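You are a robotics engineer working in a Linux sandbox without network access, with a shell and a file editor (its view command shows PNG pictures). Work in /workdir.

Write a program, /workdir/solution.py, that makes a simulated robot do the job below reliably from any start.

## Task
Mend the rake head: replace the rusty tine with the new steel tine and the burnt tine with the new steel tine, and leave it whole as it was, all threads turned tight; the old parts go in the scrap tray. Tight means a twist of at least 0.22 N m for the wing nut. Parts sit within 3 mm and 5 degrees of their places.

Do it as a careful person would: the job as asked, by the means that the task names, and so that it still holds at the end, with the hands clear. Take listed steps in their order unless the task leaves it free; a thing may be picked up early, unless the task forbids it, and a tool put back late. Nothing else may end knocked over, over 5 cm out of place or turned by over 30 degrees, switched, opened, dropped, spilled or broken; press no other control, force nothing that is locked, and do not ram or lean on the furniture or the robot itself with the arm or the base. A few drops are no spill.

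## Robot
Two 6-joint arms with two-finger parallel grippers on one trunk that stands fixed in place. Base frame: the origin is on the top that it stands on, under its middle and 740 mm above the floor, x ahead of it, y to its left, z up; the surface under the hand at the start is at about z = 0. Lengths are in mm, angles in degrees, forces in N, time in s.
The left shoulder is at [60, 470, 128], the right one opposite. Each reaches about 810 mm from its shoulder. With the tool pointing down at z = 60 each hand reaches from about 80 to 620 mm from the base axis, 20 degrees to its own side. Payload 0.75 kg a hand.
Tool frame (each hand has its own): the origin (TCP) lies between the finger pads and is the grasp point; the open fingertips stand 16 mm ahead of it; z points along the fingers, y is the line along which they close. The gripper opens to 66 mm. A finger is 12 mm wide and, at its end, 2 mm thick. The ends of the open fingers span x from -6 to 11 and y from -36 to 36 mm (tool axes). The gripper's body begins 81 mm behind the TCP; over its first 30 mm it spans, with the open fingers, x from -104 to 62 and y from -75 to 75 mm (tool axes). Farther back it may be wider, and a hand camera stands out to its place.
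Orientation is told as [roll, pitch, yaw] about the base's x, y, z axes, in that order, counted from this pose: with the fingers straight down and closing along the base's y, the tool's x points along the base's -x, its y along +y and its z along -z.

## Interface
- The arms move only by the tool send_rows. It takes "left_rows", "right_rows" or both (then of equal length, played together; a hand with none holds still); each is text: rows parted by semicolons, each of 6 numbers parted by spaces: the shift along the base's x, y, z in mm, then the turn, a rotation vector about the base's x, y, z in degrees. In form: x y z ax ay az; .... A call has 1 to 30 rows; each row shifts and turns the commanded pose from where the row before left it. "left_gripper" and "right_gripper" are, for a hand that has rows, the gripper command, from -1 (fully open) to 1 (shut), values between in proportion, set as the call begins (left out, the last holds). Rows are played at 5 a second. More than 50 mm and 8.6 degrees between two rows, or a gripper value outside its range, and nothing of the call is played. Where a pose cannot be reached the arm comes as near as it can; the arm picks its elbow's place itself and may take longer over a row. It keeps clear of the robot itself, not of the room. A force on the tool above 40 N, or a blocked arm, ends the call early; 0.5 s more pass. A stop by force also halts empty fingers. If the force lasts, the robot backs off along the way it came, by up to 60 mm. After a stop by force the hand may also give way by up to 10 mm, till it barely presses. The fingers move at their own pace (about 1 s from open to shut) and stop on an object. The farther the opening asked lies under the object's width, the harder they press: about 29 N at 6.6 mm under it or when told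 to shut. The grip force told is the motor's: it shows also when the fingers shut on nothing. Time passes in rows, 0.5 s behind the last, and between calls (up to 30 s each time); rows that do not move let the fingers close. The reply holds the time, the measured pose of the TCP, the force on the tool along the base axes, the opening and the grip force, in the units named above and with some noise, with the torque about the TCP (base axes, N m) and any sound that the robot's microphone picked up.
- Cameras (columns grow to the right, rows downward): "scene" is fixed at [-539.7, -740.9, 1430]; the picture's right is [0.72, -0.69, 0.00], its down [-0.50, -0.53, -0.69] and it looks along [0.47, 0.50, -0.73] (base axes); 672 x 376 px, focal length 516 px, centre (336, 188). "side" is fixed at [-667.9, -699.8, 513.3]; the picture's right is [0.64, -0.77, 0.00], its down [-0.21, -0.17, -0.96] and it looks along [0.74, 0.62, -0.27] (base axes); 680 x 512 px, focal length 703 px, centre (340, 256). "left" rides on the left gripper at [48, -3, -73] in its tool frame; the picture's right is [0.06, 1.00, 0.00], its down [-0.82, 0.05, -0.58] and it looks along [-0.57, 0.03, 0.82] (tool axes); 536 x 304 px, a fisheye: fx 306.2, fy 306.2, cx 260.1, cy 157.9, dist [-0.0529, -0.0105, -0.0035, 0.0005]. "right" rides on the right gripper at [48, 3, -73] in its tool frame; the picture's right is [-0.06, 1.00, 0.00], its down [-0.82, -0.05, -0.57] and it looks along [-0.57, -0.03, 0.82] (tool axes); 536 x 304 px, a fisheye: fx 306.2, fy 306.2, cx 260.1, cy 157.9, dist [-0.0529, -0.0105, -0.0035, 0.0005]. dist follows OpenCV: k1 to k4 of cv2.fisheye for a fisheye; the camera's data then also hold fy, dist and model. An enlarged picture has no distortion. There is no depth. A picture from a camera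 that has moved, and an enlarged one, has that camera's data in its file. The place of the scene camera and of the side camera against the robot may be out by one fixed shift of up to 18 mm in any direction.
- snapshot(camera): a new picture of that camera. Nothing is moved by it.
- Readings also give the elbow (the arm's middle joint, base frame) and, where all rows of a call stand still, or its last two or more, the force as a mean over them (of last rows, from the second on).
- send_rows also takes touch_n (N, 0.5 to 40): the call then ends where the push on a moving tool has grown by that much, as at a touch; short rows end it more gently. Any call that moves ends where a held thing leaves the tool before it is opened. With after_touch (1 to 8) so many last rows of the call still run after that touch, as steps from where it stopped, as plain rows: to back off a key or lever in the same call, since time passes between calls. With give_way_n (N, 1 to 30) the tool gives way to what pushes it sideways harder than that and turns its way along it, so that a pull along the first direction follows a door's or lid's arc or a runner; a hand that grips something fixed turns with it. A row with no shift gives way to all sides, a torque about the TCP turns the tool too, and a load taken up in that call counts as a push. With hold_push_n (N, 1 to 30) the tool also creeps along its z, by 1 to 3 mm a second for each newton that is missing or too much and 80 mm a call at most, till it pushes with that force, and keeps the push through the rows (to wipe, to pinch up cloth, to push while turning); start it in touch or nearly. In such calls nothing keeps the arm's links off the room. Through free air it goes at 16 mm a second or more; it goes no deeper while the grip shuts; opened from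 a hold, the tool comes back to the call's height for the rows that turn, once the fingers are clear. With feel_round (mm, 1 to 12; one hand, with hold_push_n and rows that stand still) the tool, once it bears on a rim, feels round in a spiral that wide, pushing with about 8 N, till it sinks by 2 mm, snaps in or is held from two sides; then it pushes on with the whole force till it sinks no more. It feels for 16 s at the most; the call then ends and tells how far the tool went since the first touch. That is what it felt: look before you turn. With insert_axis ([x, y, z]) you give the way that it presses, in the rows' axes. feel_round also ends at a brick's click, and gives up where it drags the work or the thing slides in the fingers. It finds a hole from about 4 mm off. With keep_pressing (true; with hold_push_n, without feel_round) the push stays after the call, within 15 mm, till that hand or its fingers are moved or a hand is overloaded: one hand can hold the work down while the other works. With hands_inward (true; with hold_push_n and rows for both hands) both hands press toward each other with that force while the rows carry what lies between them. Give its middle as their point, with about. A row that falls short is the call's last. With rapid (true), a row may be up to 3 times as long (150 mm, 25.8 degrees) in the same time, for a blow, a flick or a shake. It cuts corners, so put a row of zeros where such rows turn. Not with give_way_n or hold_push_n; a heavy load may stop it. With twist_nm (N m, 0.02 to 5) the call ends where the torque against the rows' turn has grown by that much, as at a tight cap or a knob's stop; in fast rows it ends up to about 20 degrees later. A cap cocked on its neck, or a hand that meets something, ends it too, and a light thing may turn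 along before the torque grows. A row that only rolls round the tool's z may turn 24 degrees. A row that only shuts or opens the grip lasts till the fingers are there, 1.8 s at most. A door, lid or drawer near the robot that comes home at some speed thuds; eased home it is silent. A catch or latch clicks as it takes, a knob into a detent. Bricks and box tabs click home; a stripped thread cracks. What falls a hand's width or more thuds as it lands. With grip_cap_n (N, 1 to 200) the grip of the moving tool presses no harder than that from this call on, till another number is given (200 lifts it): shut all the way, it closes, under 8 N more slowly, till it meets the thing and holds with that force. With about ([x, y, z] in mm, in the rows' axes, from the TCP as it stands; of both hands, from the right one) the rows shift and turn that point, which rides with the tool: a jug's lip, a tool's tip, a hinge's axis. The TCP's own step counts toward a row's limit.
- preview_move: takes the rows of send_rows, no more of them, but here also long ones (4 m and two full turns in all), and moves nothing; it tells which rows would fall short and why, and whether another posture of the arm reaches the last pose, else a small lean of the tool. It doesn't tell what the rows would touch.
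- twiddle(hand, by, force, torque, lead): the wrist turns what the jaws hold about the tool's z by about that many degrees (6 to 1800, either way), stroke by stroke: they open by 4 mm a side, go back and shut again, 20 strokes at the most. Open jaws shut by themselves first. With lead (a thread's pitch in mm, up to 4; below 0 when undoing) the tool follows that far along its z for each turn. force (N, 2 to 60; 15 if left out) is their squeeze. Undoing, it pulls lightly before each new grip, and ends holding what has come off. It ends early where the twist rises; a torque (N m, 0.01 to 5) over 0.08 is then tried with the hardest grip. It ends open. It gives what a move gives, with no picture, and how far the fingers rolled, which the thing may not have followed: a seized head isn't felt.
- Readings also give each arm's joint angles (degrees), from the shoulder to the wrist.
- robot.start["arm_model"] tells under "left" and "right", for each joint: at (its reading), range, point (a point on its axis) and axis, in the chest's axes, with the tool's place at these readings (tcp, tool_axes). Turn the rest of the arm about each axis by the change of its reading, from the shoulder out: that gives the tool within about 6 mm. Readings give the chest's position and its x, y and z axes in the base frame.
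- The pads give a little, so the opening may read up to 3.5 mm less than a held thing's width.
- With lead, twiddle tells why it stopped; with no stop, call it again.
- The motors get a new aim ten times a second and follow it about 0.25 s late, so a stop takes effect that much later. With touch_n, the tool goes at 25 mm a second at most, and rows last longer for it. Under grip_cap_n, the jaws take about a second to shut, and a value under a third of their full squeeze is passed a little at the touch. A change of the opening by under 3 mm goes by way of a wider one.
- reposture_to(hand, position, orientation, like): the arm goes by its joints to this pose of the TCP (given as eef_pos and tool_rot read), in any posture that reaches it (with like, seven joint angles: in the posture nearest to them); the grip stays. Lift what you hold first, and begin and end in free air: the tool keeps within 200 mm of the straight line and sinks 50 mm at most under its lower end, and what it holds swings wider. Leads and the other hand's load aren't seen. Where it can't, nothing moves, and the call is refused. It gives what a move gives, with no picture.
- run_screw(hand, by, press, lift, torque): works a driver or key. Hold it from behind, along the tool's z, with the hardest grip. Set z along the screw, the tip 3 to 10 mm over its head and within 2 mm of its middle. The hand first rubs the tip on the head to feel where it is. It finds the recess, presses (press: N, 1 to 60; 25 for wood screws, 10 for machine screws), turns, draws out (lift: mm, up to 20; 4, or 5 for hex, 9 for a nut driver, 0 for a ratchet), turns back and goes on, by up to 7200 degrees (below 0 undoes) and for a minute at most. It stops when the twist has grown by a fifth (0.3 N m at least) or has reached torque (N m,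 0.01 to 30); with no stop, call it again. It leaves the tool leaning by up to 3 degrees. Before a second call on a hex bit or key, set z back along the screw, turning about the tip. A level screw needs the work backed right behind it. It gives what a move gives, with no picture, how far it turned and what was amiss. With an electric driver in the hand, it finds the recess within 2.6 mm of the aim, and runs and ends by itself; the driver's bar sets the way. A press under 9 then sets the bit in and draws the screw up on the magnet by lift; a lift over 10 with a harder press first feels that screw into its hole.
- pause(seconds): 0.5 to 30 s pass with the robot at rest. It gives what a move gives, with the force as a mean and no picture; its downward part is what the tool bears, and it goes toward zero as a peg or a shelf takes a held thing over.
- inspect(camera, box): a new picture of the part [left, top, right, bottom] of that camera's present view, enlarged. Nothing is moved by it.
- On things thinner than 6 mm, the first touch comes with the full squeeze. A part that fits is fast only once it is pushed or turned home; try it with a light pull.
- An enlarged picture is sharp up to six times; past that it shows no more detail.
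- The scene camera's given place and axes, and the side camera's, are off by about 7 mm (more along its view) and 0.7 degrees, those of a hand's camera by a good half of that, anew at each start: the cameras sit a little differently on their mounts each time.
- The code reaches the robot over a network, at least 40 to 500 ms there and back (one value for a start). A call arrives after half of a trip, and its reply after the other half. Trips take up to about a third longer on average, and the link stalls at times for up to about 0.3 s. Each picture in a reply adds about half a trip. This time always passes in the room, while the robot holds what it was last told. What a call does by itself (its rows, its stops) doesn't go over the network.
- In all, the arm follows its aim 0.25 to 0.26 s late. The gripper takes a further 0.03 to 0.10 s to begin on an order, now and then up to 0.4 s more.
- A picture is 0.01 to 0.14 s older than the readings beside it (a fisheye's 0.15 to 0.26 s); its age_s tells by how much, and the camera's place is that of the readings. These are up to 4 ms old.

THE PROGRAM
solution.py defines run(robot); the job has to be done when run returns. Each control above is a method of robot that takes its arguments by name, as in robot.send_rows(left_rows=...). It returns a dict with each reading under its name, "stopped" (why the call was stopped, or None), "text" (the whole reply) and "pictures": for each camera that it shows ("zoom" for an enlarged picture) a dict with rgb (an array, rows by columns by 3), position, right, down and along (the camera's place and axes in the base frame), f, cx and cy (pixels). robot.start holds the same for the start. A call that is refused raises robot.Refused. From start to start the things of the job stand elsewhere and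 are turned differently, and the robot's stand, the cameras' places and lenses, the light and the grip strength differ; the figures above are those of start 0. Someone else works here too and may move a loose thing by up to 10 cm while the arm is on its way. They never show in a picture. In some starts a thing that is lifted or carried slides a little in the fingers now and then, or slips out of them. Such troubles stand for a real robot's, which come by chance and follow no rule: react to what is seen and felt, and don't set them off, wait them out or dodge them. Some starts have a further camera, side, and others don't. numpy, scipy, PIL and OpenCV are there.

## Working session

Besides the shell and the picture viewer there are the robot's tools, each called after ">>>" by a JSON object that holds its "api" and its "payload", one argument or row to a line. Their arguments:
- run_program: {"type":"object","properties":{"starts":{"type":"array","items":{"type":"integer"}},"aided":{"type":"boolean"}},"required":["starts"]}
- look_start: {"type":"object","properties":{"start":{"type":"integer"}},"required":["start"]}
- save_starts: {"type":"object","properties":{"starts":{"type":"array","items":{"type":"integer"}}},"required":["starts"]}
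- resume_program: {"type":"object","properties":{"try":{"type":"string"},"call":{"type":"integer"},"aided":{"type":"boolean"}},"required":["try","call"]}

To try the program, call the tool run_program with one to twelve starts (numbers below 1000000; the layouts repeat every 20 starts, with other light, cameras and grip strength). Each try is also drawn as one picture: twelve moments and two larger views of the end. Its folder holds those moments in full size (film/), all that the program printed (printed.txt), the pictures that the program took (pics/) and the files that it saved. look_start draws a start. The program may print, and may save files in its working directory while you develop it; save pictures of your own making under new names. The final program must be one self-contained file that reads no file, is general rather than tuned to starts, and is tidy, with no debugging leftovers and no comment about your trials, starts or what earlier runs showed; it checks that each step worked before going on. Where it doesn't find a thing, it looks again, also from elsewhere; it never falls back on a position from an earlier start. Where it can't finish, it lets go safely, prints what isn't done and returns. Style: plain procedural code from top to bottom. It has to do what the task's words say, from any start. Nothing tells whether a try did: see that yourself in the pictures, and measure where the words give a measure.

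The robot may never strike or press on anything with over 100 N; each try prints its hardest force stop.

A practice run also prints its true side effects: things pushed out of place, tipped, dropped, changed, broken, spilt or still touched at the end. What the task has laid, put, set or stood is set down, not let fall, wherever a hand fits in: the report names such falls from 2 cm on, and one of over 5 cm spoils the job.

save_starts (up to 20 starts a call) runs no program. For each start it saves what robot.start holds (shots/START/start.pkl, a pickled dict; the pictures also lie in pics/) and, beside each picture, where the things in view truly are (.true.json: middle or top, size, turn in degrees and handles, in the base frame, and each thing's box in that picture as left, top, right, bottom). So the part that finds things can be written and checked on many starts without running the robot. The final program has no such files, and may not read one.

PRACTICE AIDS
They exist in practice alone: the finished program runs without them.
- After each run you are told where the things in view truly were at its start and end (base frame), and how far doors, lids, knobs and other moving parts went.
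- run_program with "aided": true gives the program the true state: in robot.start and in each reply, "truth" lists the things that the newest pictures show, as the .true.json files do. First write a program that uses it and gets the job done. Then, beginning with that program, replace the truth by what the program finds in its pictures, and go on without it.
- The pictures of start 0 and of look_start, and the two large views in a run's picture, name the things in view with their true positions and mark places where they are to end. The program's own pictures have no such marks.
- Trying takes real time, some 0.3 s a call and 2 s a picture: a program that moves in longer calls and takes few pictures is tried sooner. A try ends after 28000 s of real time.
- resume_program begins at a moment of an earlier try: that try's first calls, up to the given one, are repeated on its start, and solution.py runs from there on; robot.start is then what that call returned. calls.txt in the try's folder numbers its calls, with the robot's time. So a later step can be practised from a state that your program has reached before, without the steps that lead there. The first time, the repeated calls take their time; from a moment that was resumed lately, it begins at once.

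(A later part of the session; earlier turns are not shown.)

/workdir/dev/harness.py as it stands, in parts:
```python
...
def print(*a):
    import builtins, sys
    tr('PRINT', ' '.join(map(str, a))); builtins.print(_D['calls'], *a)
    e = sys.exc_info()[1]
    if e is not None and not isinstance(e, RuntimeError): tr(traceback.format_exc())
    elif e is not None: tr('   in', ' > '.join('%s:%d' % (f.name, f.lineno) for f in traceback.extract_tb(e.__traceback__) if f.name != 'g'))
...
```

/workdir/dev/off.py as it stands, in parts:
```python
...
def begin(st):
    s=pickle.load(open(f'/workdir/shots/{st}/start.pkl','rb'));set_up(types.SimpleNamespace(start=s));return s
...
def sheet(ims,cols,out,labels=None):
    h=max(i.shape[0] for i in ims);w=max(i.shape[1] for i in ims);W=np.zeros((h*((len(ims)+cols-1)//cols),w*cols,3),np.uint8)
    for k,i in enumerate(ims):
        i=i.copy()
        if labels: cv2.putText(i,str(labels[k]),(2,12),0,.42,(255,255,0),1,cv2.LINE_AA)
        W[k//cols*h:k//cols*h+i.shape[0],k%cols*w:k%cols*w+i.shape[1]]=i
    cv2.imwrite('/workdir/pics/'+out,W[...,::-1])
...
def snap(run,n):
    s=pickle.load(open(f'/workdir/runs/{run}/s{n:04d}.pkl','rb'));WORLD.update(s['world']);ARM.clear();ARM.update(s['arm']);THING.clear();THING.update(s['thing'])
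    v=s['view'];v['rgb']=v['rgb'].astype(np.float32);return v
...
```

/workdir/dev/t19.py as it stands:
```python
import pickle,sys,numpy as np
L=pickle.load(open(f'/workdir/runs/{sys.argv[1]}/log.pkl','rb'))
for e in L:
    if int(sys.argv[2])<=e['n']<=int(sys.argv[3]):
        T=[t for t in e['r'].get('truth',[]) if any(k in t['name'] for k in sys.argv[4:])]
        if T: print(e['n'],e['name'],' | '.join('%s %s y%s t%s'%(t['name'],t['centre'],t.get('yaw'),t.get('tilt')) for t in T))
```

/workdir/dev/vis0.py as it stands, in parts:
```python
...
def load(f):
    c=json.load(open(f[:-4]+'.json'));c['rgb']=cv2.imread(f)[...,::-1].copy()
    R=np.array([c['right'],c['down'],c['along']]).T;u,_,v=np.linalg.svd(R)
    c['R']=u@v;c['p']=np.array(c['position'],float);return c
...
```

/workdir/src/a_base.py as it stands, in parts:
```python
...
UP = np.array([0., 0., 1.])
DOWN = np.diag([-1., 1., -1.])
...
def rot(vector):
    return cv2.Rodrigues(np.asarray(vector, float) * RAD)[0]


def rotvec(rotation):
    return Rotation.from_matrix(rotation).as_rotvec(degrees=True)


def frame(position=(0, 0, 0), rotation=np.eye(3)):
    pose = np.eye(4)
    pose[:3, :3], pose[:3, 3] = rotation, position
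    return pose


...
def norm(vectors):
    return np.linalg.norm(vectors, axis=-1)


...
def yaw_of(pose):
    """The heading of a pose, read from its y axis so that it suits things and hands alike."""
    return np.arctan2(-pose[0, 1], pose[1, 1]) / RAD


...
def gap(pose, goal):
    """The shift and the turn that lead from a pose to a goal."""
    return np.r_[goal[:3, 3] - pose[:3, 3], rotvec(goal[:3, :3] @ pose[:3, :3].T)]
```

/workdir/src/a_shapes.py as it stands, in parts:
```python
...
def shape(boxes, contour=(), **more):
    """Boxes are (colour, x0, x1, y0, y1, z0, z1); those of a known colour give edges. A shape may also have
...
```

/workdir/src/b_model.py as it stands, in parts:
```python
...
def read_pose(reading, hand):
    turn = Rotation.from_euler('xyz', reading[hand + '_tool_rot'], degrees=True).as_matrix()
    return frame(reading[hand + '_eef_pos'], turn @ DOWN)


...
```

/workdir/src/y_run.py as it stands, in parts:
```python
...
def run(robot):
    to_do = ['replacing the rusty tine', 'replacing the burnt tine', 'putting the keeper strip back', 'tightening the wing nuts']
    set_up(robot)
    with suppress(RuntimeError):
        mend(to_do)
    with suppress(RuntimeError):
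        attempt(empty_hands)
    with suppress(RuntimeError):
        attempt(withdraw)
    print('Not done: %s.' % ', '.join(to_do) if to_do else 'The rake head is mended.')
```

```bash
cd /workdir/runs; awk '$1>=715 && $1<=975' 016_start87/trace.txt | grep -E "roll|STOP|PRINT|nut height|spot|====|in attempt" | grep -v "roll -3 " | cut -c1-130 | awk 'NR<=150' | sed -e 's/stopped in row//' -e 's/; the commanded.*//' ; python3 ../dev/t19.py 016_start87 660 960 "wing nut" | grep -o "^[0-9]* \|wing nut \[3[^|]*" | paste -sd' ' | sed 's/wing nut//g' | tr -s ' ' | fold -w 3000 | head -0
```

```text
 715    roll -90.58 <310.1 -13.7 158.0 y-31.1 t1.8> F[ -7.5 -14.5  -7.1] Tz0.10 w36.4
 715     nut height 7.70
 716   roll 180 <309.2 -10.2 154.5 y148.1 t1.1> F[3.8 8.1 0.3] Tz-0.07 w54.4
 717   spot view717 NUT FOUND 0.64 of 1 <308.7 -11.7 140.7 y148.3 t0.0> shift [ 0.12 -0.31 -0.61] [ 0.    0.   -0.46]
 724     STOP  11 (right hand): the torque grew by the amount asked
 724    roll -182.13 <310.9 -14.0 159.3 y-32.3 t1.4> F[5.2 9.4 6.1] Tz-0.14 w37.8
 724     nut height 6.88
 744  PRINT trouble: a wing nut does not come tight
 744     in attempt:1996 > put_nut_on:1509 > tighten:1487 > require:965
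 752  spot view752 NUT FOUND 0.58 of 4 <308.5 -11.8 139.7 y87.6 t0.0> shift [ 0.21  0.02 -0.78] [ 0.   -0.   30.89]
 757  spot view757 NUT FOUND 0.62 of 1 <308.2 -11.1 139.2 y87.8 t0.0> shift [ 0.7  -0.06 -0.93] [-0.    0.    0.25]
 764    roll -119.05 <307.7 -11.7 159.5 y-31.0 t3.8> F[-5.  -8.1 -3.2] Tz0.11 w38.2
 764     nut height 6.29
 765   roll 180 <310.0 -16.5 164.7 y146.8 t1.5> F[-0.8 -2.8 -0.3] Tz-0.09 w54.0
 766   spot view766 NUT FOUND 0.65 of 1 <308.3 -11.7 139.5 y-30.6 t0.0> shift [-0.03  0.14 -0.28] [-0.    0.    1.01]
 773    roll -181.97 <309.7 -12.8 152.4 y-31.0 t4.3> F[-4.6 -9.1 -0.1] Tz0.09 w35.3
 773     nut height 5.61
 774   roll 180 <307.7 -14.8 153.6 y147.6 t0.8> F[ -6.8 -13.   -3.9] Tz-0.06 w54.4
 776    roll -180.27 <310.9 -11.2 153.2 y-30.7 t4.3> F[-0.4 -3.  -0.3] Tz0.11 w35.6
 776     nut height 4.98
 777   roll 180 <307.8 -12.0 153.8 y148.0 t0.1> F[ -7.6 -12.4  -4.3] Tz-0.08 w53.6
 778    roll -179.64 <309.9 -11.1 152.4 y-30.1 t4.3> F[5.4 8.2 7.2] Tz0.17 w35.6
 778     nut height 4.36
 779   roll 180 <308.1 -15.0 152.2 y148.5 t0.1> F[-3.7 -9.7 -2.3] Tz-0.07 w53.6
 780   spot view780 NUT FOUND 0.63 of 1 <309.2 -10.7 137.7 y149.6 t0.0> shift [ 0.1  -0.53  0.02] [ 0.    0.   -0.69]
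 787    roll -183.26 <311.5 -12.2 152.8 y-32.5 t4.5> F[2.8 0.1 1. ] Tz0.14 w36.0
 787     nut height 3.70
 788   roll 180 <308.5 -12.1 158.4 y146.7 t1.2> F[ -6.2 -11.9  -3.4] Tz-0.07 w54.0
 790     STOP  8 (right hand): the torque grew by the amount asked
 790    roll -180.37 <310.9 -10.2 152.3 y31.0 t3.9> F[-6.2 -9.2 -5.8] Tz-0.14 w36.0
 790     nut height 3.30
 810  PRINT trouble: a wing nut does not come tight
 810     in attempt:1996 > put_nut_on:1509 > tighten:1487 > require:965
 818  spot view818 NUT FOUND 0.58 of 5 <308.5 -12.3 134.8 y-27.6 t0.0> shift [ 1.12 -0.49 -1.69] [-0.    0.    2.08]
 826  spot view826 NUT FOUND 0.62 of 1 <308.0 -11.6 136.0 y-26.7 t0.0> shift [ 0.62  0.5  -0.41] [-0.    0.    0.83]
 833    roll -184.72 <311.2 -14.4 152.0 y-31.2 t3.1> F[-3.3 -9.7 -5.2] Tz0.08 w36.0
 833     nut height 1.97
 834   roll 180 <304.3 -13.9 159.2 y148.2 t0.6> F[ -7.2 -12.5  -5.2] Tz-0.08 w54.0
 835   spot view835 NUT FOUND 0.65 of 1 <308.4 -11.6 136.1 y148.7 t0.0> shift [-0.87 -1.05  0.54] [-0.   -0.    0.72]
 842    roll -179.71 <308.5 -12.5 155.7 y-30.5 t3.6> F[ -5.8 -12.4  -4.2] Tz0.16 w38.2
 842     nut height 1.31
 843   roll 180 <306.2 -12.1 162.7 y148.4 t1.6> F[ -7.3 -11.4  -5.1] Tz-0.01 w54.0
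 845     STOP  10 (right hand): the torque grew by the amount asked
 845    roll -180.13 <310.5 -11.2 151.5 y22.7 t3.1> F[-4.1 -6.3 -0.8] Tz-0.16 w36.4
 845     nut height 0.87
 865  PRINT trouble: a wing nut does not come tight
 865     in attempt:1996 > put_nut_on:1509 > tighten:1487 > require:965
 873  spot view873 NUT FOUND 0.54 of 5 <308.0 -11.3 134.8 y-35.8 t0.0> shift [-0.35  0.52  0.39] [ 0.   -0.    2.04]
 880  spot view880 NUT FOUND 0.56 of 1 <308.1 -10.9 133.9 y-34.8 t0.0> shift [-0.62  0.19 -0.32] [-0.   -0.    1.04]
 887    roll -176.13 <311.5 -12.4 153.1 y-30.7 t2.9> F[ -4.2 -10.4  -0.7] Tz0.19 w38.2
 887     nut height 0.25
 888   roll 180 <306.6 -11.2 157.9 y148.0 t0.7> F[ -7.3 -12.1  -3.3] Tz-0.02 w54.0
 889   spot view889 NUT FOUND 0.61 of 1 <309.0 -10.2 133.6 y149.4 t0.0> shift [ 0.3  -0.4  -0.13] [-0.   -0.    0.61]
 896     STOP  6 (right hand): the torque grew by the amount asked
 896    roll -181.90 <309.6 -10.7 150.2 y97.1 t1.1> F[-4.8 -9.1 -5.8] Tz-0.35 w36.4
 896     nut height 0.11
 901    STOP  1 (right hand): the force on the tool passed its limit at 40 N (the readings are from after the
 904  spot view904 NUT FOUND 0.56 of 1 <308.8 -11.7 133.3 y87.4 t0.0> shift [-1.09 -0.05 -0.01] [-0.   -0.   -9.45]
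 904 ==== step 13 put_nut_on 0 clock 1613 real 3552
 907    spot view907 NUT FOUND 0.65 of 1 <108.5 158.3 -0.6 y-89.2 t0.9> shift [-2.79  2.17 -1.27] [-0.65 -1.13 -1.16]
 912    spot view912 NUT FOUND 0.70 of 1 <108.4 158.1 -0.9 y-89.2 t0.5> shift [ 0.13 -0.07 -0.29] [ 0.7   0.13 -0.03]
 922    spot view922 NUT FOUND 0.64 of 1 <107.7 159.0 37.0 y-89.2 t1.0> shift [ 0.59 -0.2   2.39] [-0.66 -0.1  -0.21]
 924    spot view924 NUT FOUND 0.53 of 1 <306.0 149.8 174.6 y43.6 t2.0> shift [-0.34  0.14 -0.09] [0.23 1.1  0.08]
 924   spot view924 STUD FOUND 0.62 of 1 <310.0 149.4 146.9 y-0.3 t0.0> shift [0.31 0.13 0.  ] [0. 0. 0.]
 931    spot view931 NUT FOUND 0.55 of 1 <308.7 149.0 167.2 y44.1 t0.8> shift [ 0.23  0.06 -0.32] [0.31 0.11 0.3 ]
 931   spot view931 STUD FOUND 0.61 of 1 <305.6 145.0 146.9 y-0.4 t0.0> shift [-4.09 -4.43  0.  ] [0. 0. 0.]
 939    spot view939 NUT FOUND 0.58 of 1 <308.5 148.0 143.9 y43.7 t1.3> shift [-0.1  -0.11  0.18] [-0.22 -0.3   0.1 ]
 942  spot view942 NUT NONE 0.22 of 6 <308.4 149.3 139.6 y-161.2 t0.0> shift [ 1.09 -0.46 -1.38] [-0.    0.    4.86]
 942  PRINT trouble: a wing nut does not show between the jaws
 942     in attempt:1996 > put_nut_on:1504 > centre_on_nut:1327 > expect:1214 > require:965
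 950   spot view950 NUT NONE 0.25 of 18 <317.3 144.7 142.4 y79.5 t0.2> shift [-0.42 -8.69  1.25] [-0.08  0.21 19.88]
 953   spot view953 NUT NONE 0.24 of 24 <300.3 57.3 145.7 y178.9 t64.4> shift [-2.09  1.66  3.18] [ 0.59 -4.39  1.81]
 954   spot view954 NUT NONE 0.41 of 24 <419.5 113.6 10.5 y91.6 t86.9> shift [-1.54 -2.11  0.77] [ 4.04  4.98 -7.93]
 955   spot view955 NUT NONE 0.19 of 24 <319.3 21.8 23.6 y-173.9 t79.3> shift [-3.44  0.09 -4.56] [-0.78 10.92  1.98]
 958   spot view958 NUT FOUND 0.51 of 24 <306.3 -7.4 137.1 y-93.7 t1.2> shift [11.9  -0.53  4.05] [-1.13 -0.32 -6.09]
 958  PRINT trouble: the left hand has no free way
 958     in attempt:1996 > put_nut_on:1498 > pick_up_nut:1422 > reach_round_nut:1318 > travel:1045 > require:965
 962  PRINT trouble: the left hand has no free way
 962     in attempt:1996 > put_nut_on:1498 > pick_up_nut:1422 > reach_round_nut:1318 > travel:1045 > require:965
 967  PRINT trouble: the left hand has no free way
 967     in attempt:1996 > put_nut_on:1498 > pick_up_nut:1422 > reach_round_nut:1318 > travel:1045 > require:965
 971  PRINT trouble: the left hand has no free way
 971     in attempt:1996 > put_nut_on:1498 > pick_up_nut:1422 > reach_round_nut:1318 > travel:1045 > require:965
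 975  PRINT trouble: the left hand has no free way
 975     in attempt:1996 > put_nut_on:1498 > pick_up_nut:1422 > reach_round_nut:1318 > travel:1045 > require:965
 975 ==== step 14 empty_hands clock 1796 real 3945
```

```bash
cd /workdir/dev; grep -h -A1 "TINE FOUND.*of 6" ../runs/016_start84/trace.txt | grep -v "^--" | paste - - | awk '{print $1,$6,$(NF-8),$(NF-7),$(NF-6),$(NF-5),$(NF-4),$(NF)}' | tr '\n' ';'; python3 - <<'EOF'
from off import *
ims=[];lab=[]
for r,n in [('016_start84',304),('016_start84',312),('016_start84',332),('016_start84',389),('016_start84',419),('016_start80',298),('016_start87',277),('016_start106',331)]:
    v=snap(r,n);a=v['rgb'].astype(np.uint8);b=cv2.imread(f'/workdir/runs/{r}/v{n:04d}.jpg')[...,::-1]
    h,w=a.shape[:2];s=slice(w//2-110,w//2+110)
    ims+=[a[:,s],b[:,s]];lab+=[f'{r[-2:]} {n}','']
print(a.shape)
sheet(ims,8,'a.png',lab)
EOF
```

```text
278 0.65 2.19 -0.31 7.78] [ 0.41 0.9;280 0.56 [4.65 0.1 4.61] [ 0.53 -0.3;301 0.58 [-0.65 0.13 6.17] [ 0.42 11.0;304 0.59 [-1.59 0.24 7.46] [ 0.58 11.6;312 0.63 0.25 5.91] [ 0.49 5.75 5.8;319 0.55 [ 0.91 -0.01 8.04] [-0.14 6.9;321 0.50 held [3.41 0.15 5.67] [-1.61 3.2;327 0.55 [1.25 0.05 7.8 ] [-0.2 10.2;329 0.56 [ 0.58 -0.03 8.73] [-0.5 10.9;332 0.60 held [0.87 0.17 8.83] [-0.14 10.6;340 0.63 [0.99 0.21 8.46] [ 0.02 10.8;360 0.59 2.11 -0.3 5.05] [-0.5 -0.73 -0.7;362 0.65 0.19 -0.64 7.31] [-0.83 -0.08 -0.1;386 0.44 [3.83 0.4 4.85] [-0.08 -0.18 -0.2;389 0.50 2.31 -0.22 6.35] [-0.41 0.52 0.5;397 0.57 [ 2.23 -0.24 6.53] [-0.53 1.8;416 0.54 [2.19 0.06 7.39] [ 0.29 11.1;419 0.60 [1.6 0.23 8.35] [ 0.43 11.6;427 0.63 0.28 8.4 ] [ 0.43 12.6;(536, 536, 3)
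```

View /workdir/pics/a.png

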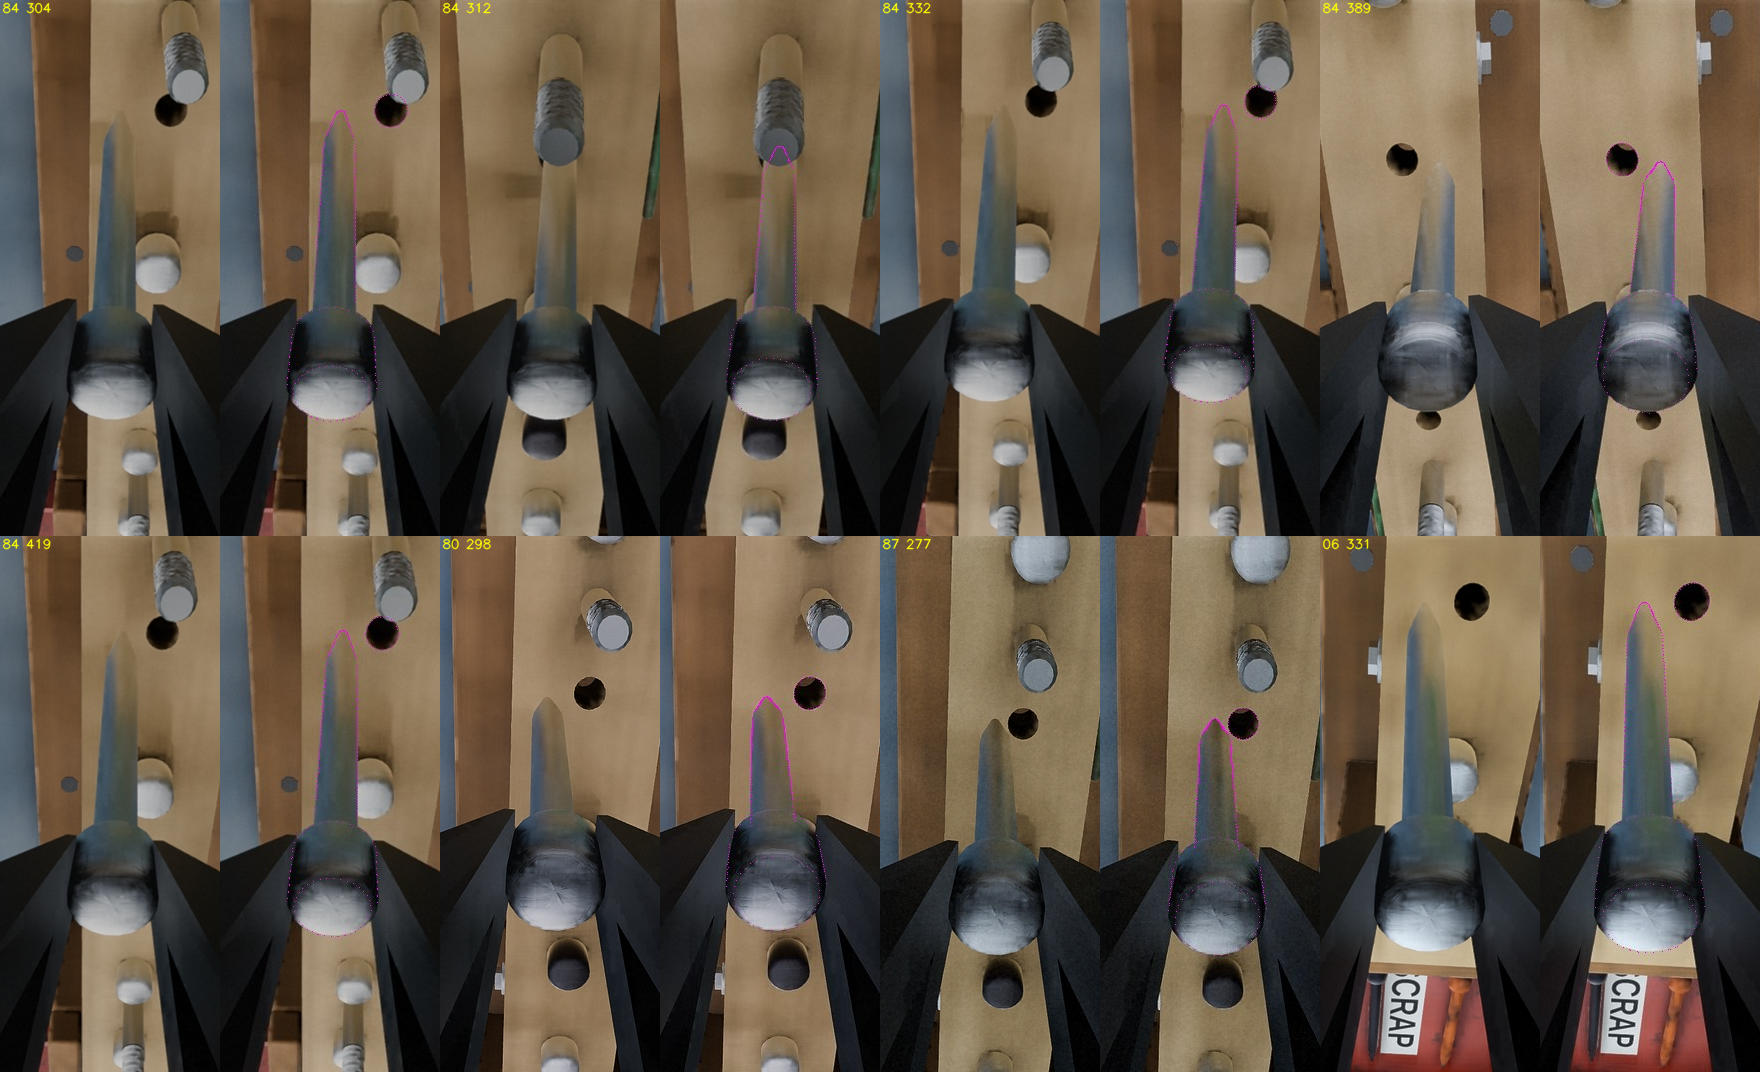

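```bash
cd /workdir/dev; cat > t21.py <<'EOF'
from off import *
run,hand,a,b=sys.argv[1],sys.argv[2],int(sys.argv[3]),int(sys.argv[4])
L=pickle.load(open(f'/workdir/runs/{run}/log.pkl','rb'))
st=int(run.split('start')[1])%20;s=begin(st)
cmd=None
for e in L:
    r=e['r'];rows=e['args'].get(hand+'_rows')
    P=read_pose(r,hand)
    if cmd is None: cmd=frame(P[:3,3]+UP*3,DOWN)
    if rows:
        for row in rows.split(';'):
            v=np.array(row.split(),float);cmd=frame(cmd[:3,3]+v[:3],rot(v[3:])@cmd[:3,:3])
        if r['stopped']: cmd=P
    if a<=e['n']<=b and rows:
        nut=[t for t in r.get('truth',[]) if 'nut' in t['name'] and norm(np.array(t['centre'])[:2]-P[:2,3])<40]
        print(e['n'],'n%d'%len(rows.split(';')),'STOP' if r['stopped'] else '','read',P[:3,3].round(1),'tilt',rotvec(rot(-UP*yaw_of(P))@P[:3,:3]@DOWN)[:2].round(1)@rot(-UP*yaw_of(P))[:2,:2].round(2),'lag',gap(P,cmd).round(1),'j6 %.0f'%r[hand+'_joint angles'][6],'F',r[hand+'_force'],'T',r[hand+'_wrist_torque'],'w',r[hand+'_gripper_width'],[(t['centre'][2],t['yaw'],t['tilt']) for t in nut])
EOF
python3 t21.py 016_start87 right 772 791 | cut -c1-230;  python3 t21.py 016_start87 right 895 903 | cut -c1-230; python3 t19.py 016_start87 930 945 "wing nut" | cut -c1-200; grep -h SOUND ../runs/016*/trace.txt | cut -c1-150 | head -20
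```

```text
930 send_rows wing nut [123.0, 246.0, 11.0] y-179.0 t0 | wing nut [308.0, 149.0, 179.0] y-46.0 t0 | wing nut [309.0, -11.0, 144.0] y178.0 t0
931 snapshot wing nut [123.0, 246.0, 11.0] y-179.0 t0 | wing nut [308.0, 149.0, 179.0] y-46.0 t0 | wing nut [309.0, -11.0, 144.0] y178.0 t0
932 send_rows wing nut [123.0, 246.0, 11.0] y-179.0 t0 | wing nut [306.0, 146.0, 159.0] y-46.0 t1 | wing nut [309.0, -11.0, 144.0] y178.0 t0
933 send_rows wing nut [123.0, 246.0, 11.0] y-179.0 t0 | wing nut [305.0, 144.0, 159.0] y-46.0 t1 | wing nut [309.0, -11.0, 144.0] y178.0 t0
934 send_rows wing nut [123.0, 246.0, 11.0] y-179.0 t0 | wing nut [305.0, 146.0, 160.0] y-47.0 t1 | wing nut [309.0, -11.0, 144.0] y178.0 t0
935 send_rows wing nut [123.0, 246.0, 11.0] y-179.0 t0 | wing nut [305.0, 146.0, 161.0] y-47.0 t1 | wing nut [309.0, -11.0, 144.0] y178.0 t0
936 send_rows wing nut [123.0, 246.0, 11.0] y-179.0 t0 | wing nut [306.0, 146.0, 162.0] y-47.0 t1 | wing nut [309.0, -11.0, 144.0] y178.0 t0
937 send_rows wing nut [123.0, 246.0, 11.0] y-179.0 t0 | wing nut [306.0, 144.0, 163.0] y-46.0 t2 | wing nut [309.0, -11.0, 144.0] y178.0 t0
938 send_rows wing nut [123.0, 246.0, 11.0] y-179.0 t0 | wing nut [306.0, 144.0, 159.0] y-46.0 t2 | wing nut [309.0, -11.0, 144.0] y178.0 t0
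939 snapshot wing nut [123.0, 246.0, 11.0] y-179.0 t0 | wing nut [306.0, 144.0, 159.0] y-46.0 t2 | wing nut [309.0, -11.0, 144.0] y178.0 t0
940 send_rows wing nut [123.0, 246.0, 11.0] y-179.0 t0 | wing nut [307.0, 142.0, 159.0] y-46.0 t2 | wing nut [309.0, -11.0, 144.0] y178.0 t0
941 send_rows wing nut [123.0, 246.0, 11.0] y-179.0 t0 | wing nut [122.0, 165.0, 14.0] y-38.0 t166 | wing nut [309.0, -11.0, 144.0] y178.0 t0
942 snapshot wing nut [123.0, 246.0, 11.0] y-179.0 t0 | wing nut [116.0, 169.0, 13.0] y-37.0 t172 | wing nut [309.0, -11.0, 144.0] y178.0 t0
943 send_rows wing nut [123.0, 246.0, 11.0] y-179.0 t0 | wing nut [116.0, 169.0, 11.0] y-36.0 t180 | wing nut [309.0, -11.0, 144.0] y178.0 t0
944 send_rows wing nut [123.0, 246.0, 11.0] y-179.0 t0 | wing nut [116.0, 169.0, 11.0] y-36.0 t180 | wing nut [309.0, -11.0, 144.0] y178.0 t0
945 send_rows wing nut [123.0, 246.0, 11.0] y-179.0 t0 | wing nut [116.0, 169.0, 11.0] y-36.0 t180 | wing nut [309.0, -11.0, 144.0] y178.0 t0
 941    SOUND heard thudTraceback (most recent call last):
  File "/workdir/dev/t21.py", line 8, in <module>
    P=read_pose(r,hand)
  File "/workdir/src/b_model.py", line 147, in read_pose
    turn = Rotation.from_euler('xyz', reading[hand + '_tool_rot'], degrees=True).as_matrix()
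                                      ~~~~~~~^^^^^^^^^^^^^^^^^^^^
KeyError: 'right_tool_rot'
Traceback (most recent call last):
  File "/workdir/dev/t21.py", line 8, in <module>
    P=read_pose(r,hand)
  File "/workdir/src/b_model.py", line 147, in read_pose
    turn = Rotation.from_euler('xyz', reading[hand + '_tool_rot'], degrees=True).as_matrix()
                                      ~~~~~~~^^^^^^^^^^^^^^^^^^^^
KeyError: 'right_tool_rot'
```

```bash
cd /workdir/dev; sed -i "s/^    P=read_pose(r,hand)/    if hand+'_tool_rot' not in r: continue\n    P=read_pose(r,hand)/" t21.py; python3 t21.py 016_start87 right 772 791 | tr -s ' ' | cut -c1-230;  python3 t21.py 016_start87 right 895 903 | tr -s ' '| cut -c1-230; python3 - <<'EOF'
import pickle
L=pickle.load(open('/workdir/runs/016_start87/log.pkl','rb'))
for e in L:
    if e['n'] in (790,896,901): print(e['n'],e['args'],'\n',e['r']['text'][:420],'\n')
EOF
```

```text
772 n4 read [306.7 -5.7 155.1] tilt [2.1 0.39] lag [ 0.2 0.1 4.9 3.3 -1.6 -0.3] j6 -92 F [5.7, 10.1, 3.1] T [-0.11, -0.02, -0.01] w 54.0 [(150.0, 59.0, 0)]
773 n11 read [306.7 -7.6 152.9] tilt [ 5.58 -1.62] lag [-2.4 3.7 0. -0.9 0.9 -0.4] j6 89 F [-4.6, -9.1, -0.1] T [0.4, -0.25, 0.09] w 35.3 [(149.0, -122.0, 0)]
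774 n9 read [305.5 -8.5 154.2] tilt [1.79 0.94] lag [-1.2 4.6 -1.3 2.9 -1.8 0.6] j6 -90 F [-6.8, -13.0, -3.9] T [0.08, 0.0, -0.06] w 54.4 [(149.0, -122.0, 0)]
775 n4 read [306.1 -5.3 156.6] tilt [2.51 0.47] lag [-1.8 3.2 7.5 4.1 -2. 0.1] j6 -90 F [0.4, 0.3, -1.7] T [-0.07, 0.03, -0.07] w 54.4 [(149.0, -122.0, 0)]
776 n11 read [308.3 -6.4 153.8] tilt [ 5.67 -1.45] lag [-3.3 4. 0.6 -0. 0.5 -0.3] j6 89 F [-0.4, -3.0, -0.3] T [-0.06, 0.08, 0.11] w 35.6 [(149.0, 59.0, 0)]
777 n9 read [305.7 -5.9 154.6] tilt [2.6 0.95] lag [-0.7 3.5 -0.2 3.1 -2. 0.5] j6 -90 F [-7.6, -12.4, -4.3] T [0.08, 0.01, -0.08] w 53.6 [(149.0, 59.0, 0)]
778 n11 read [307.4 -6.5 153.1] tilt [ 5.72 -1.36] lag [-1.7 2.1 -0.9 -0.4 0.5 -0.4] j6 89 F [5.4, 8.2, 7.2] T [-0.36, 0.13, 0.17] w 35.6 [(148.0, -120.0, 0)]
779 n9 read [306.2 -9.1 153. ] tilt [2.37 0.99] lag [-0.5 4.7 -0.8 2.9 -1.9 0.5] j6 -90 F [-3.7, -9.7, -2.3] T [-0.05, 0.1, -0.07] w 53.6 [(148.0, -120.0, 0)]
781 n4 read [307.7 -5.4 156. ] tilt [3.25 0.33] lag [-0.8 3.3 6.1 3.8 -2.1 0.3] j6 -93 F [-2.7, -5.6, -3.0] T [-0.09, -0.03, -0.05] w 53.6 [(148.0, -120.0, 0)]
782 n4 read [306.9 -6. 156.3] tilt [3.12 0.55] lag [-1.9 3.1 5.7 3.7 -1.8 0.1] j6 -94 F [2.8, 5.3, 0.2] T [-0.05, -0.03, -0.07] w 53.6 [(148.0, -120.0, 0)]
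783 n4 read [305.8 -4.2 157.2] tilt [3.47 0.78] lag [-1. 2.9 5. 3.8 -1.9 -0.5] j6 -93 F [0.7, -1.2, -1.2] T [-0.08, 0.06, 0.06] w 53.6 [(148.0, -120.0, 0)]
784 n4 read [308.9 -4.3 157.2] tilt [ 3.57 -0.16] lag [-0.5 1.3 4.9 3.2 -2. -0.6] j6 -93 F [3.6, 7.0, 0.6] T [-0.02, 0.04, 0.01] w 53.6 [(148.0, -120.0, 0)]
785 n4 read [306.1 -5.8 157.2] tilt [3.07 0.64] lag [-1.5 2.2 4.6 3.5 -1.7 -0.4] j6 -93 F [-0.2, -0.7, -0.8] T [0.05, -0.05, 0.03] w 53.6 [(148.0, -120.0, 0)]
786 n4 read [307. -4. 157.] tilt [3.61 0.38] lag [-1.9 2. 5.1 3.4 -1.6 0.1] j6 -93 F [2.5, 4.7, 1.3] T [0.02, -0.01, -0.09] w 53.6 [(148.0, -120.0, 0)]
787 n11 read [308.8 -7.1 153.4] tilt [ 6.29 -1.03] lag [-4.2 5.6 5.3 0.5 -0. 0. ] j6 89 F [2.8, 0.1, 1.0] T [-0.01, -0.05, 0.14] w 36.0 [(147.0, 58.0, 0)]
788 n9 read [305.8 -5.4 159.2] tilt [3.71 0.89] lag [-1.2 3.9 -0.5 3. -2. 0.7] j6 -90 F [-6.2, -11.9, -3.4] T [0.06, 0.02, -0.07] w 54.0 [(147.0, 58.0, 0)]
789 n4 read [306.2 -3.9 154.6] tilt [3.39 0.78] lag [-1.2 3.2 -1.4 2.9 -1.7 0.3] j6 -90 F [-5.6, -10.9, -2.1] T [0.12, 0.05, -0.04] w 54.0 [(147.0, 58.0, 0)]
790 n11 STOP read [308.5 -5.3 153. ] tilt [6.11 0.26] lag [0. 0. 0. 0. 0. 0.] j6 26 F [-6.2, -9.2, -5.8] T [0.15, -0.13, -0.14] w 36.0 [(147.0, -60.0, 0)]
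791 n2 read [308.6 -5.3 153. ] tilt [6.01 0.21] lag [-0.1 0. 0. 0.1 0.1 -0.9] j6 28 F [1.4, 2.8, 2.3] T [-0.12, -0.02, 0.12] w 36.0 [(147.0, -62.0, 0)]
895 n4 read [308.4 -4.1 151.3] tilt [2.15 1.6 ] lag [-5. -1.4 -6.3 0.6 -1.5 -0.8] j6 -92 F [1.0, 0.3, 3.5] T [-0.01, -0.06, -0.1] w 54.0 [(144.0, -121.0, 0)]
896 n11 STOP read [307. -5.6 150.8] tilt [3.34 1.12] lag [0. 0. 0. 0. 0. 0.] j6 -40 F [-4.8, -9.1, -5.8] T [0.11, 0.05, -0.35] w 36.4 [(144.0, -173.0, 0)]
897 n2 read [306.8 -5.7 150.8] tilt [3.21 1.3 ] lag [ 0.2 0.1 0. 0.1 -0. -2.7] j6 -39 F [-6.1, -11.7, -5.5] T [0.24, -0.25, 0.43] w 36.4 [(144.0, -173.0, 0)]
898 n2 read [306.8 -5.6 150.7] tilt [3.08 1.11] lag [ 0.2 0. 0.1 0.2 0.2 -2.7] j6 -36 F [1.5, 0.9, 1.5] T [-0.08, 0.08, 0.48] w 36.4 [(144.0, -176.0, 0)]
899 n2 read [306.8 -5.6 150.7] tilt [3.13 1.16] lag [ 0.2 0. 0.1 0.2 0.1 -3. ] j6 -33 F [4.9, 7.1, 4.5] T [-0.07, 0.02, 0.5] w 36.4 [(144.0, -179.0, 0)]
900 n2 read [306.8 -5.6 150.7] tilt [3.07 1.09] lag [ 0.2 0. 0.1 0.2 0.2 -2.9] j6 -30 F [0.5, -0.6, -1.2] T [0.0, 0.07, 0.54] w 36.4 [(144.0, 178.0, 0)]
901 n1 STOP read [305.2 -6.8 151.2] tilt [4.1 0.24] lag [0. 0. 0. 0. 0. 0.] j6 -30 F [-2.9, -6.3, -3.3] T [0.07, 0.01, 0.06] w 36.4 [(144.0, 178.0, 1)]
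902 n1 read [305.7 -7.7 151.1] tilt [3.8 0.14] lag [-0.5 0.9 0.1 0.3 0.1 0. ] j6 -30 F [-2.6, -6.0, -3.1] T [0.09, -0.01, 0.05] w 54.4 [(144.0, 178.0, 0)]
903 n4 read [303.5 -10.1 162.9] tilt [ 2.7 -0.17] lag [-0.4 0.6 9.4 1.4 -0.6 -0.1] j6 -29 F [-1.5, -2.6, -3.3] T [0.09, 0.02, 0.09] w 54.4 [(144.0, 178.0, 0)]
790 {'right_rows': '0.000 0.000 0.000 0.000 0.000 0.000; 0.467 -0.755 1.563 0.314 -0.170 -0.083; 0.000 0.000 0.000 0.408 2.601 -22.392; 0.000 0.000 0.000 0.408 2.601 -22.392; 0.000 0.000 0.000 0.408 2.601 -22.392; 0.000 0.000 0.000 0.408 2.601 -22.392; 0.000 0.000 0.000 0.408 2.601 -22.392; 0.000 0.000 0.000 0.408 2.601 -22.392; 0.000 0.000 0.000 0.408 2.601 -22.392; 0.000 0.000 0.000 0.408 2.601 -22.392; 0.000 0.000 2.000 0.000 0.000 0.000', 'right_gripper': 1.0, 'twist_nm': 0.13} 
 clock: 1438.0
left_eef_pos: [251.2, 324.7, 290.9]
left_tool_rot: [1.5, -0.7, -1.8]
left_force: [0.1, 0.0, -0.2]
left_wrist_torque: [0.02, 0.01, 0.03]
left_gripper_width: 65.5
left_grasp_force: 0.2
left_joint angles: [38.6, -21.1, 0.0, 99.3, -1.6, 102.1, 36.4]
left_elbow: [19.0, 503.0, 429.0]
right_eef_pos: [308.5, -5.3, 153.0]
right_tool_rot: [5.2, -3.2, 34.0]
right_force: [-6.2, -9.2, -5.8]
right_wrist_torque: [0.15 

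896 {'right_rows': '0.000 0.000 0.000 0.000 0.000 0.000; 0.616 -0.119 3.940 0.612 -0.328 -0.066; 0.000 0.000 0.000 0.120 1.349 -22.697; 0.000 0.000 0.000 0.120 1.349 -22.697; 0.000 0.000 0.000 0.120 1.349 -22.697; 0.000 0.000 0.000 0.120 1.349 -22.697; 0.000 0.000 0.000 0.120 1.349 -22.697; 0.000 0.000 0.000 0.120 1.349 -22.697; 0.000 0.000 0.000 0.120 1.349 -22.697; 0.000 0.000 0.000 0.120 1.349 -22.697; 0.000 0.000 2.000 0.000 0.000 0.000', 'right_gripper': 1.0, 'twist_nm': 0.13} 
 clock: 1605.5
left_eef_pos: [243.1, 316.8, 287.2]
left_tool_rot: [1.9, -0.2, -4.7]
left_force: [1.1, 0.3, 0.8]
left_wrist_torque: [0.0, 0.0, 0.03]
left_gripper_width: 65.5
left_grasp_force: 0.0
left_joint angles: [41.3, -21.1, 0.0, 100.0, -1.7, 102.1, 36.3]
left_elbow: [21.1, 504.0, 429.1]
right_eef_pos: [307.0, -5.6, 150.8]
right_tool_rot: [0.5, -3.5, 100.5]
right_force: [-4.8, -9.1, -5.8]
right_wrist_torque: [0.11, 

901 {'right_rows': '-14.644 -10.936 -1.013 -1.724 0.939 0.845'} 
 clock: 1610.6
left_eef_pos: [243.1, 316.8, 287.2]
left_tool_rot: [1.9, -0.2, -4.7]
left_force: [-0.3, 0.5, 0.7]
left_wrist_torque: [0.02, -0.01, -0.03]
left_gripper_width: 65.5
left_grasp_force: 0.1
left_joint angles: [41.3, -21.1, 0.0, 100.1, -1.7, 102.1, 36.3]
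left_elbow: [21.1, 504.0, 429.1]
right_eef_pos: [305.2, -6.8, 151.2]
right_tool_rot: [0.2, -4.1, 90.8]
right_force: [-2.9, -6.3, -3.3]
right_wrist_torque: [0 
```

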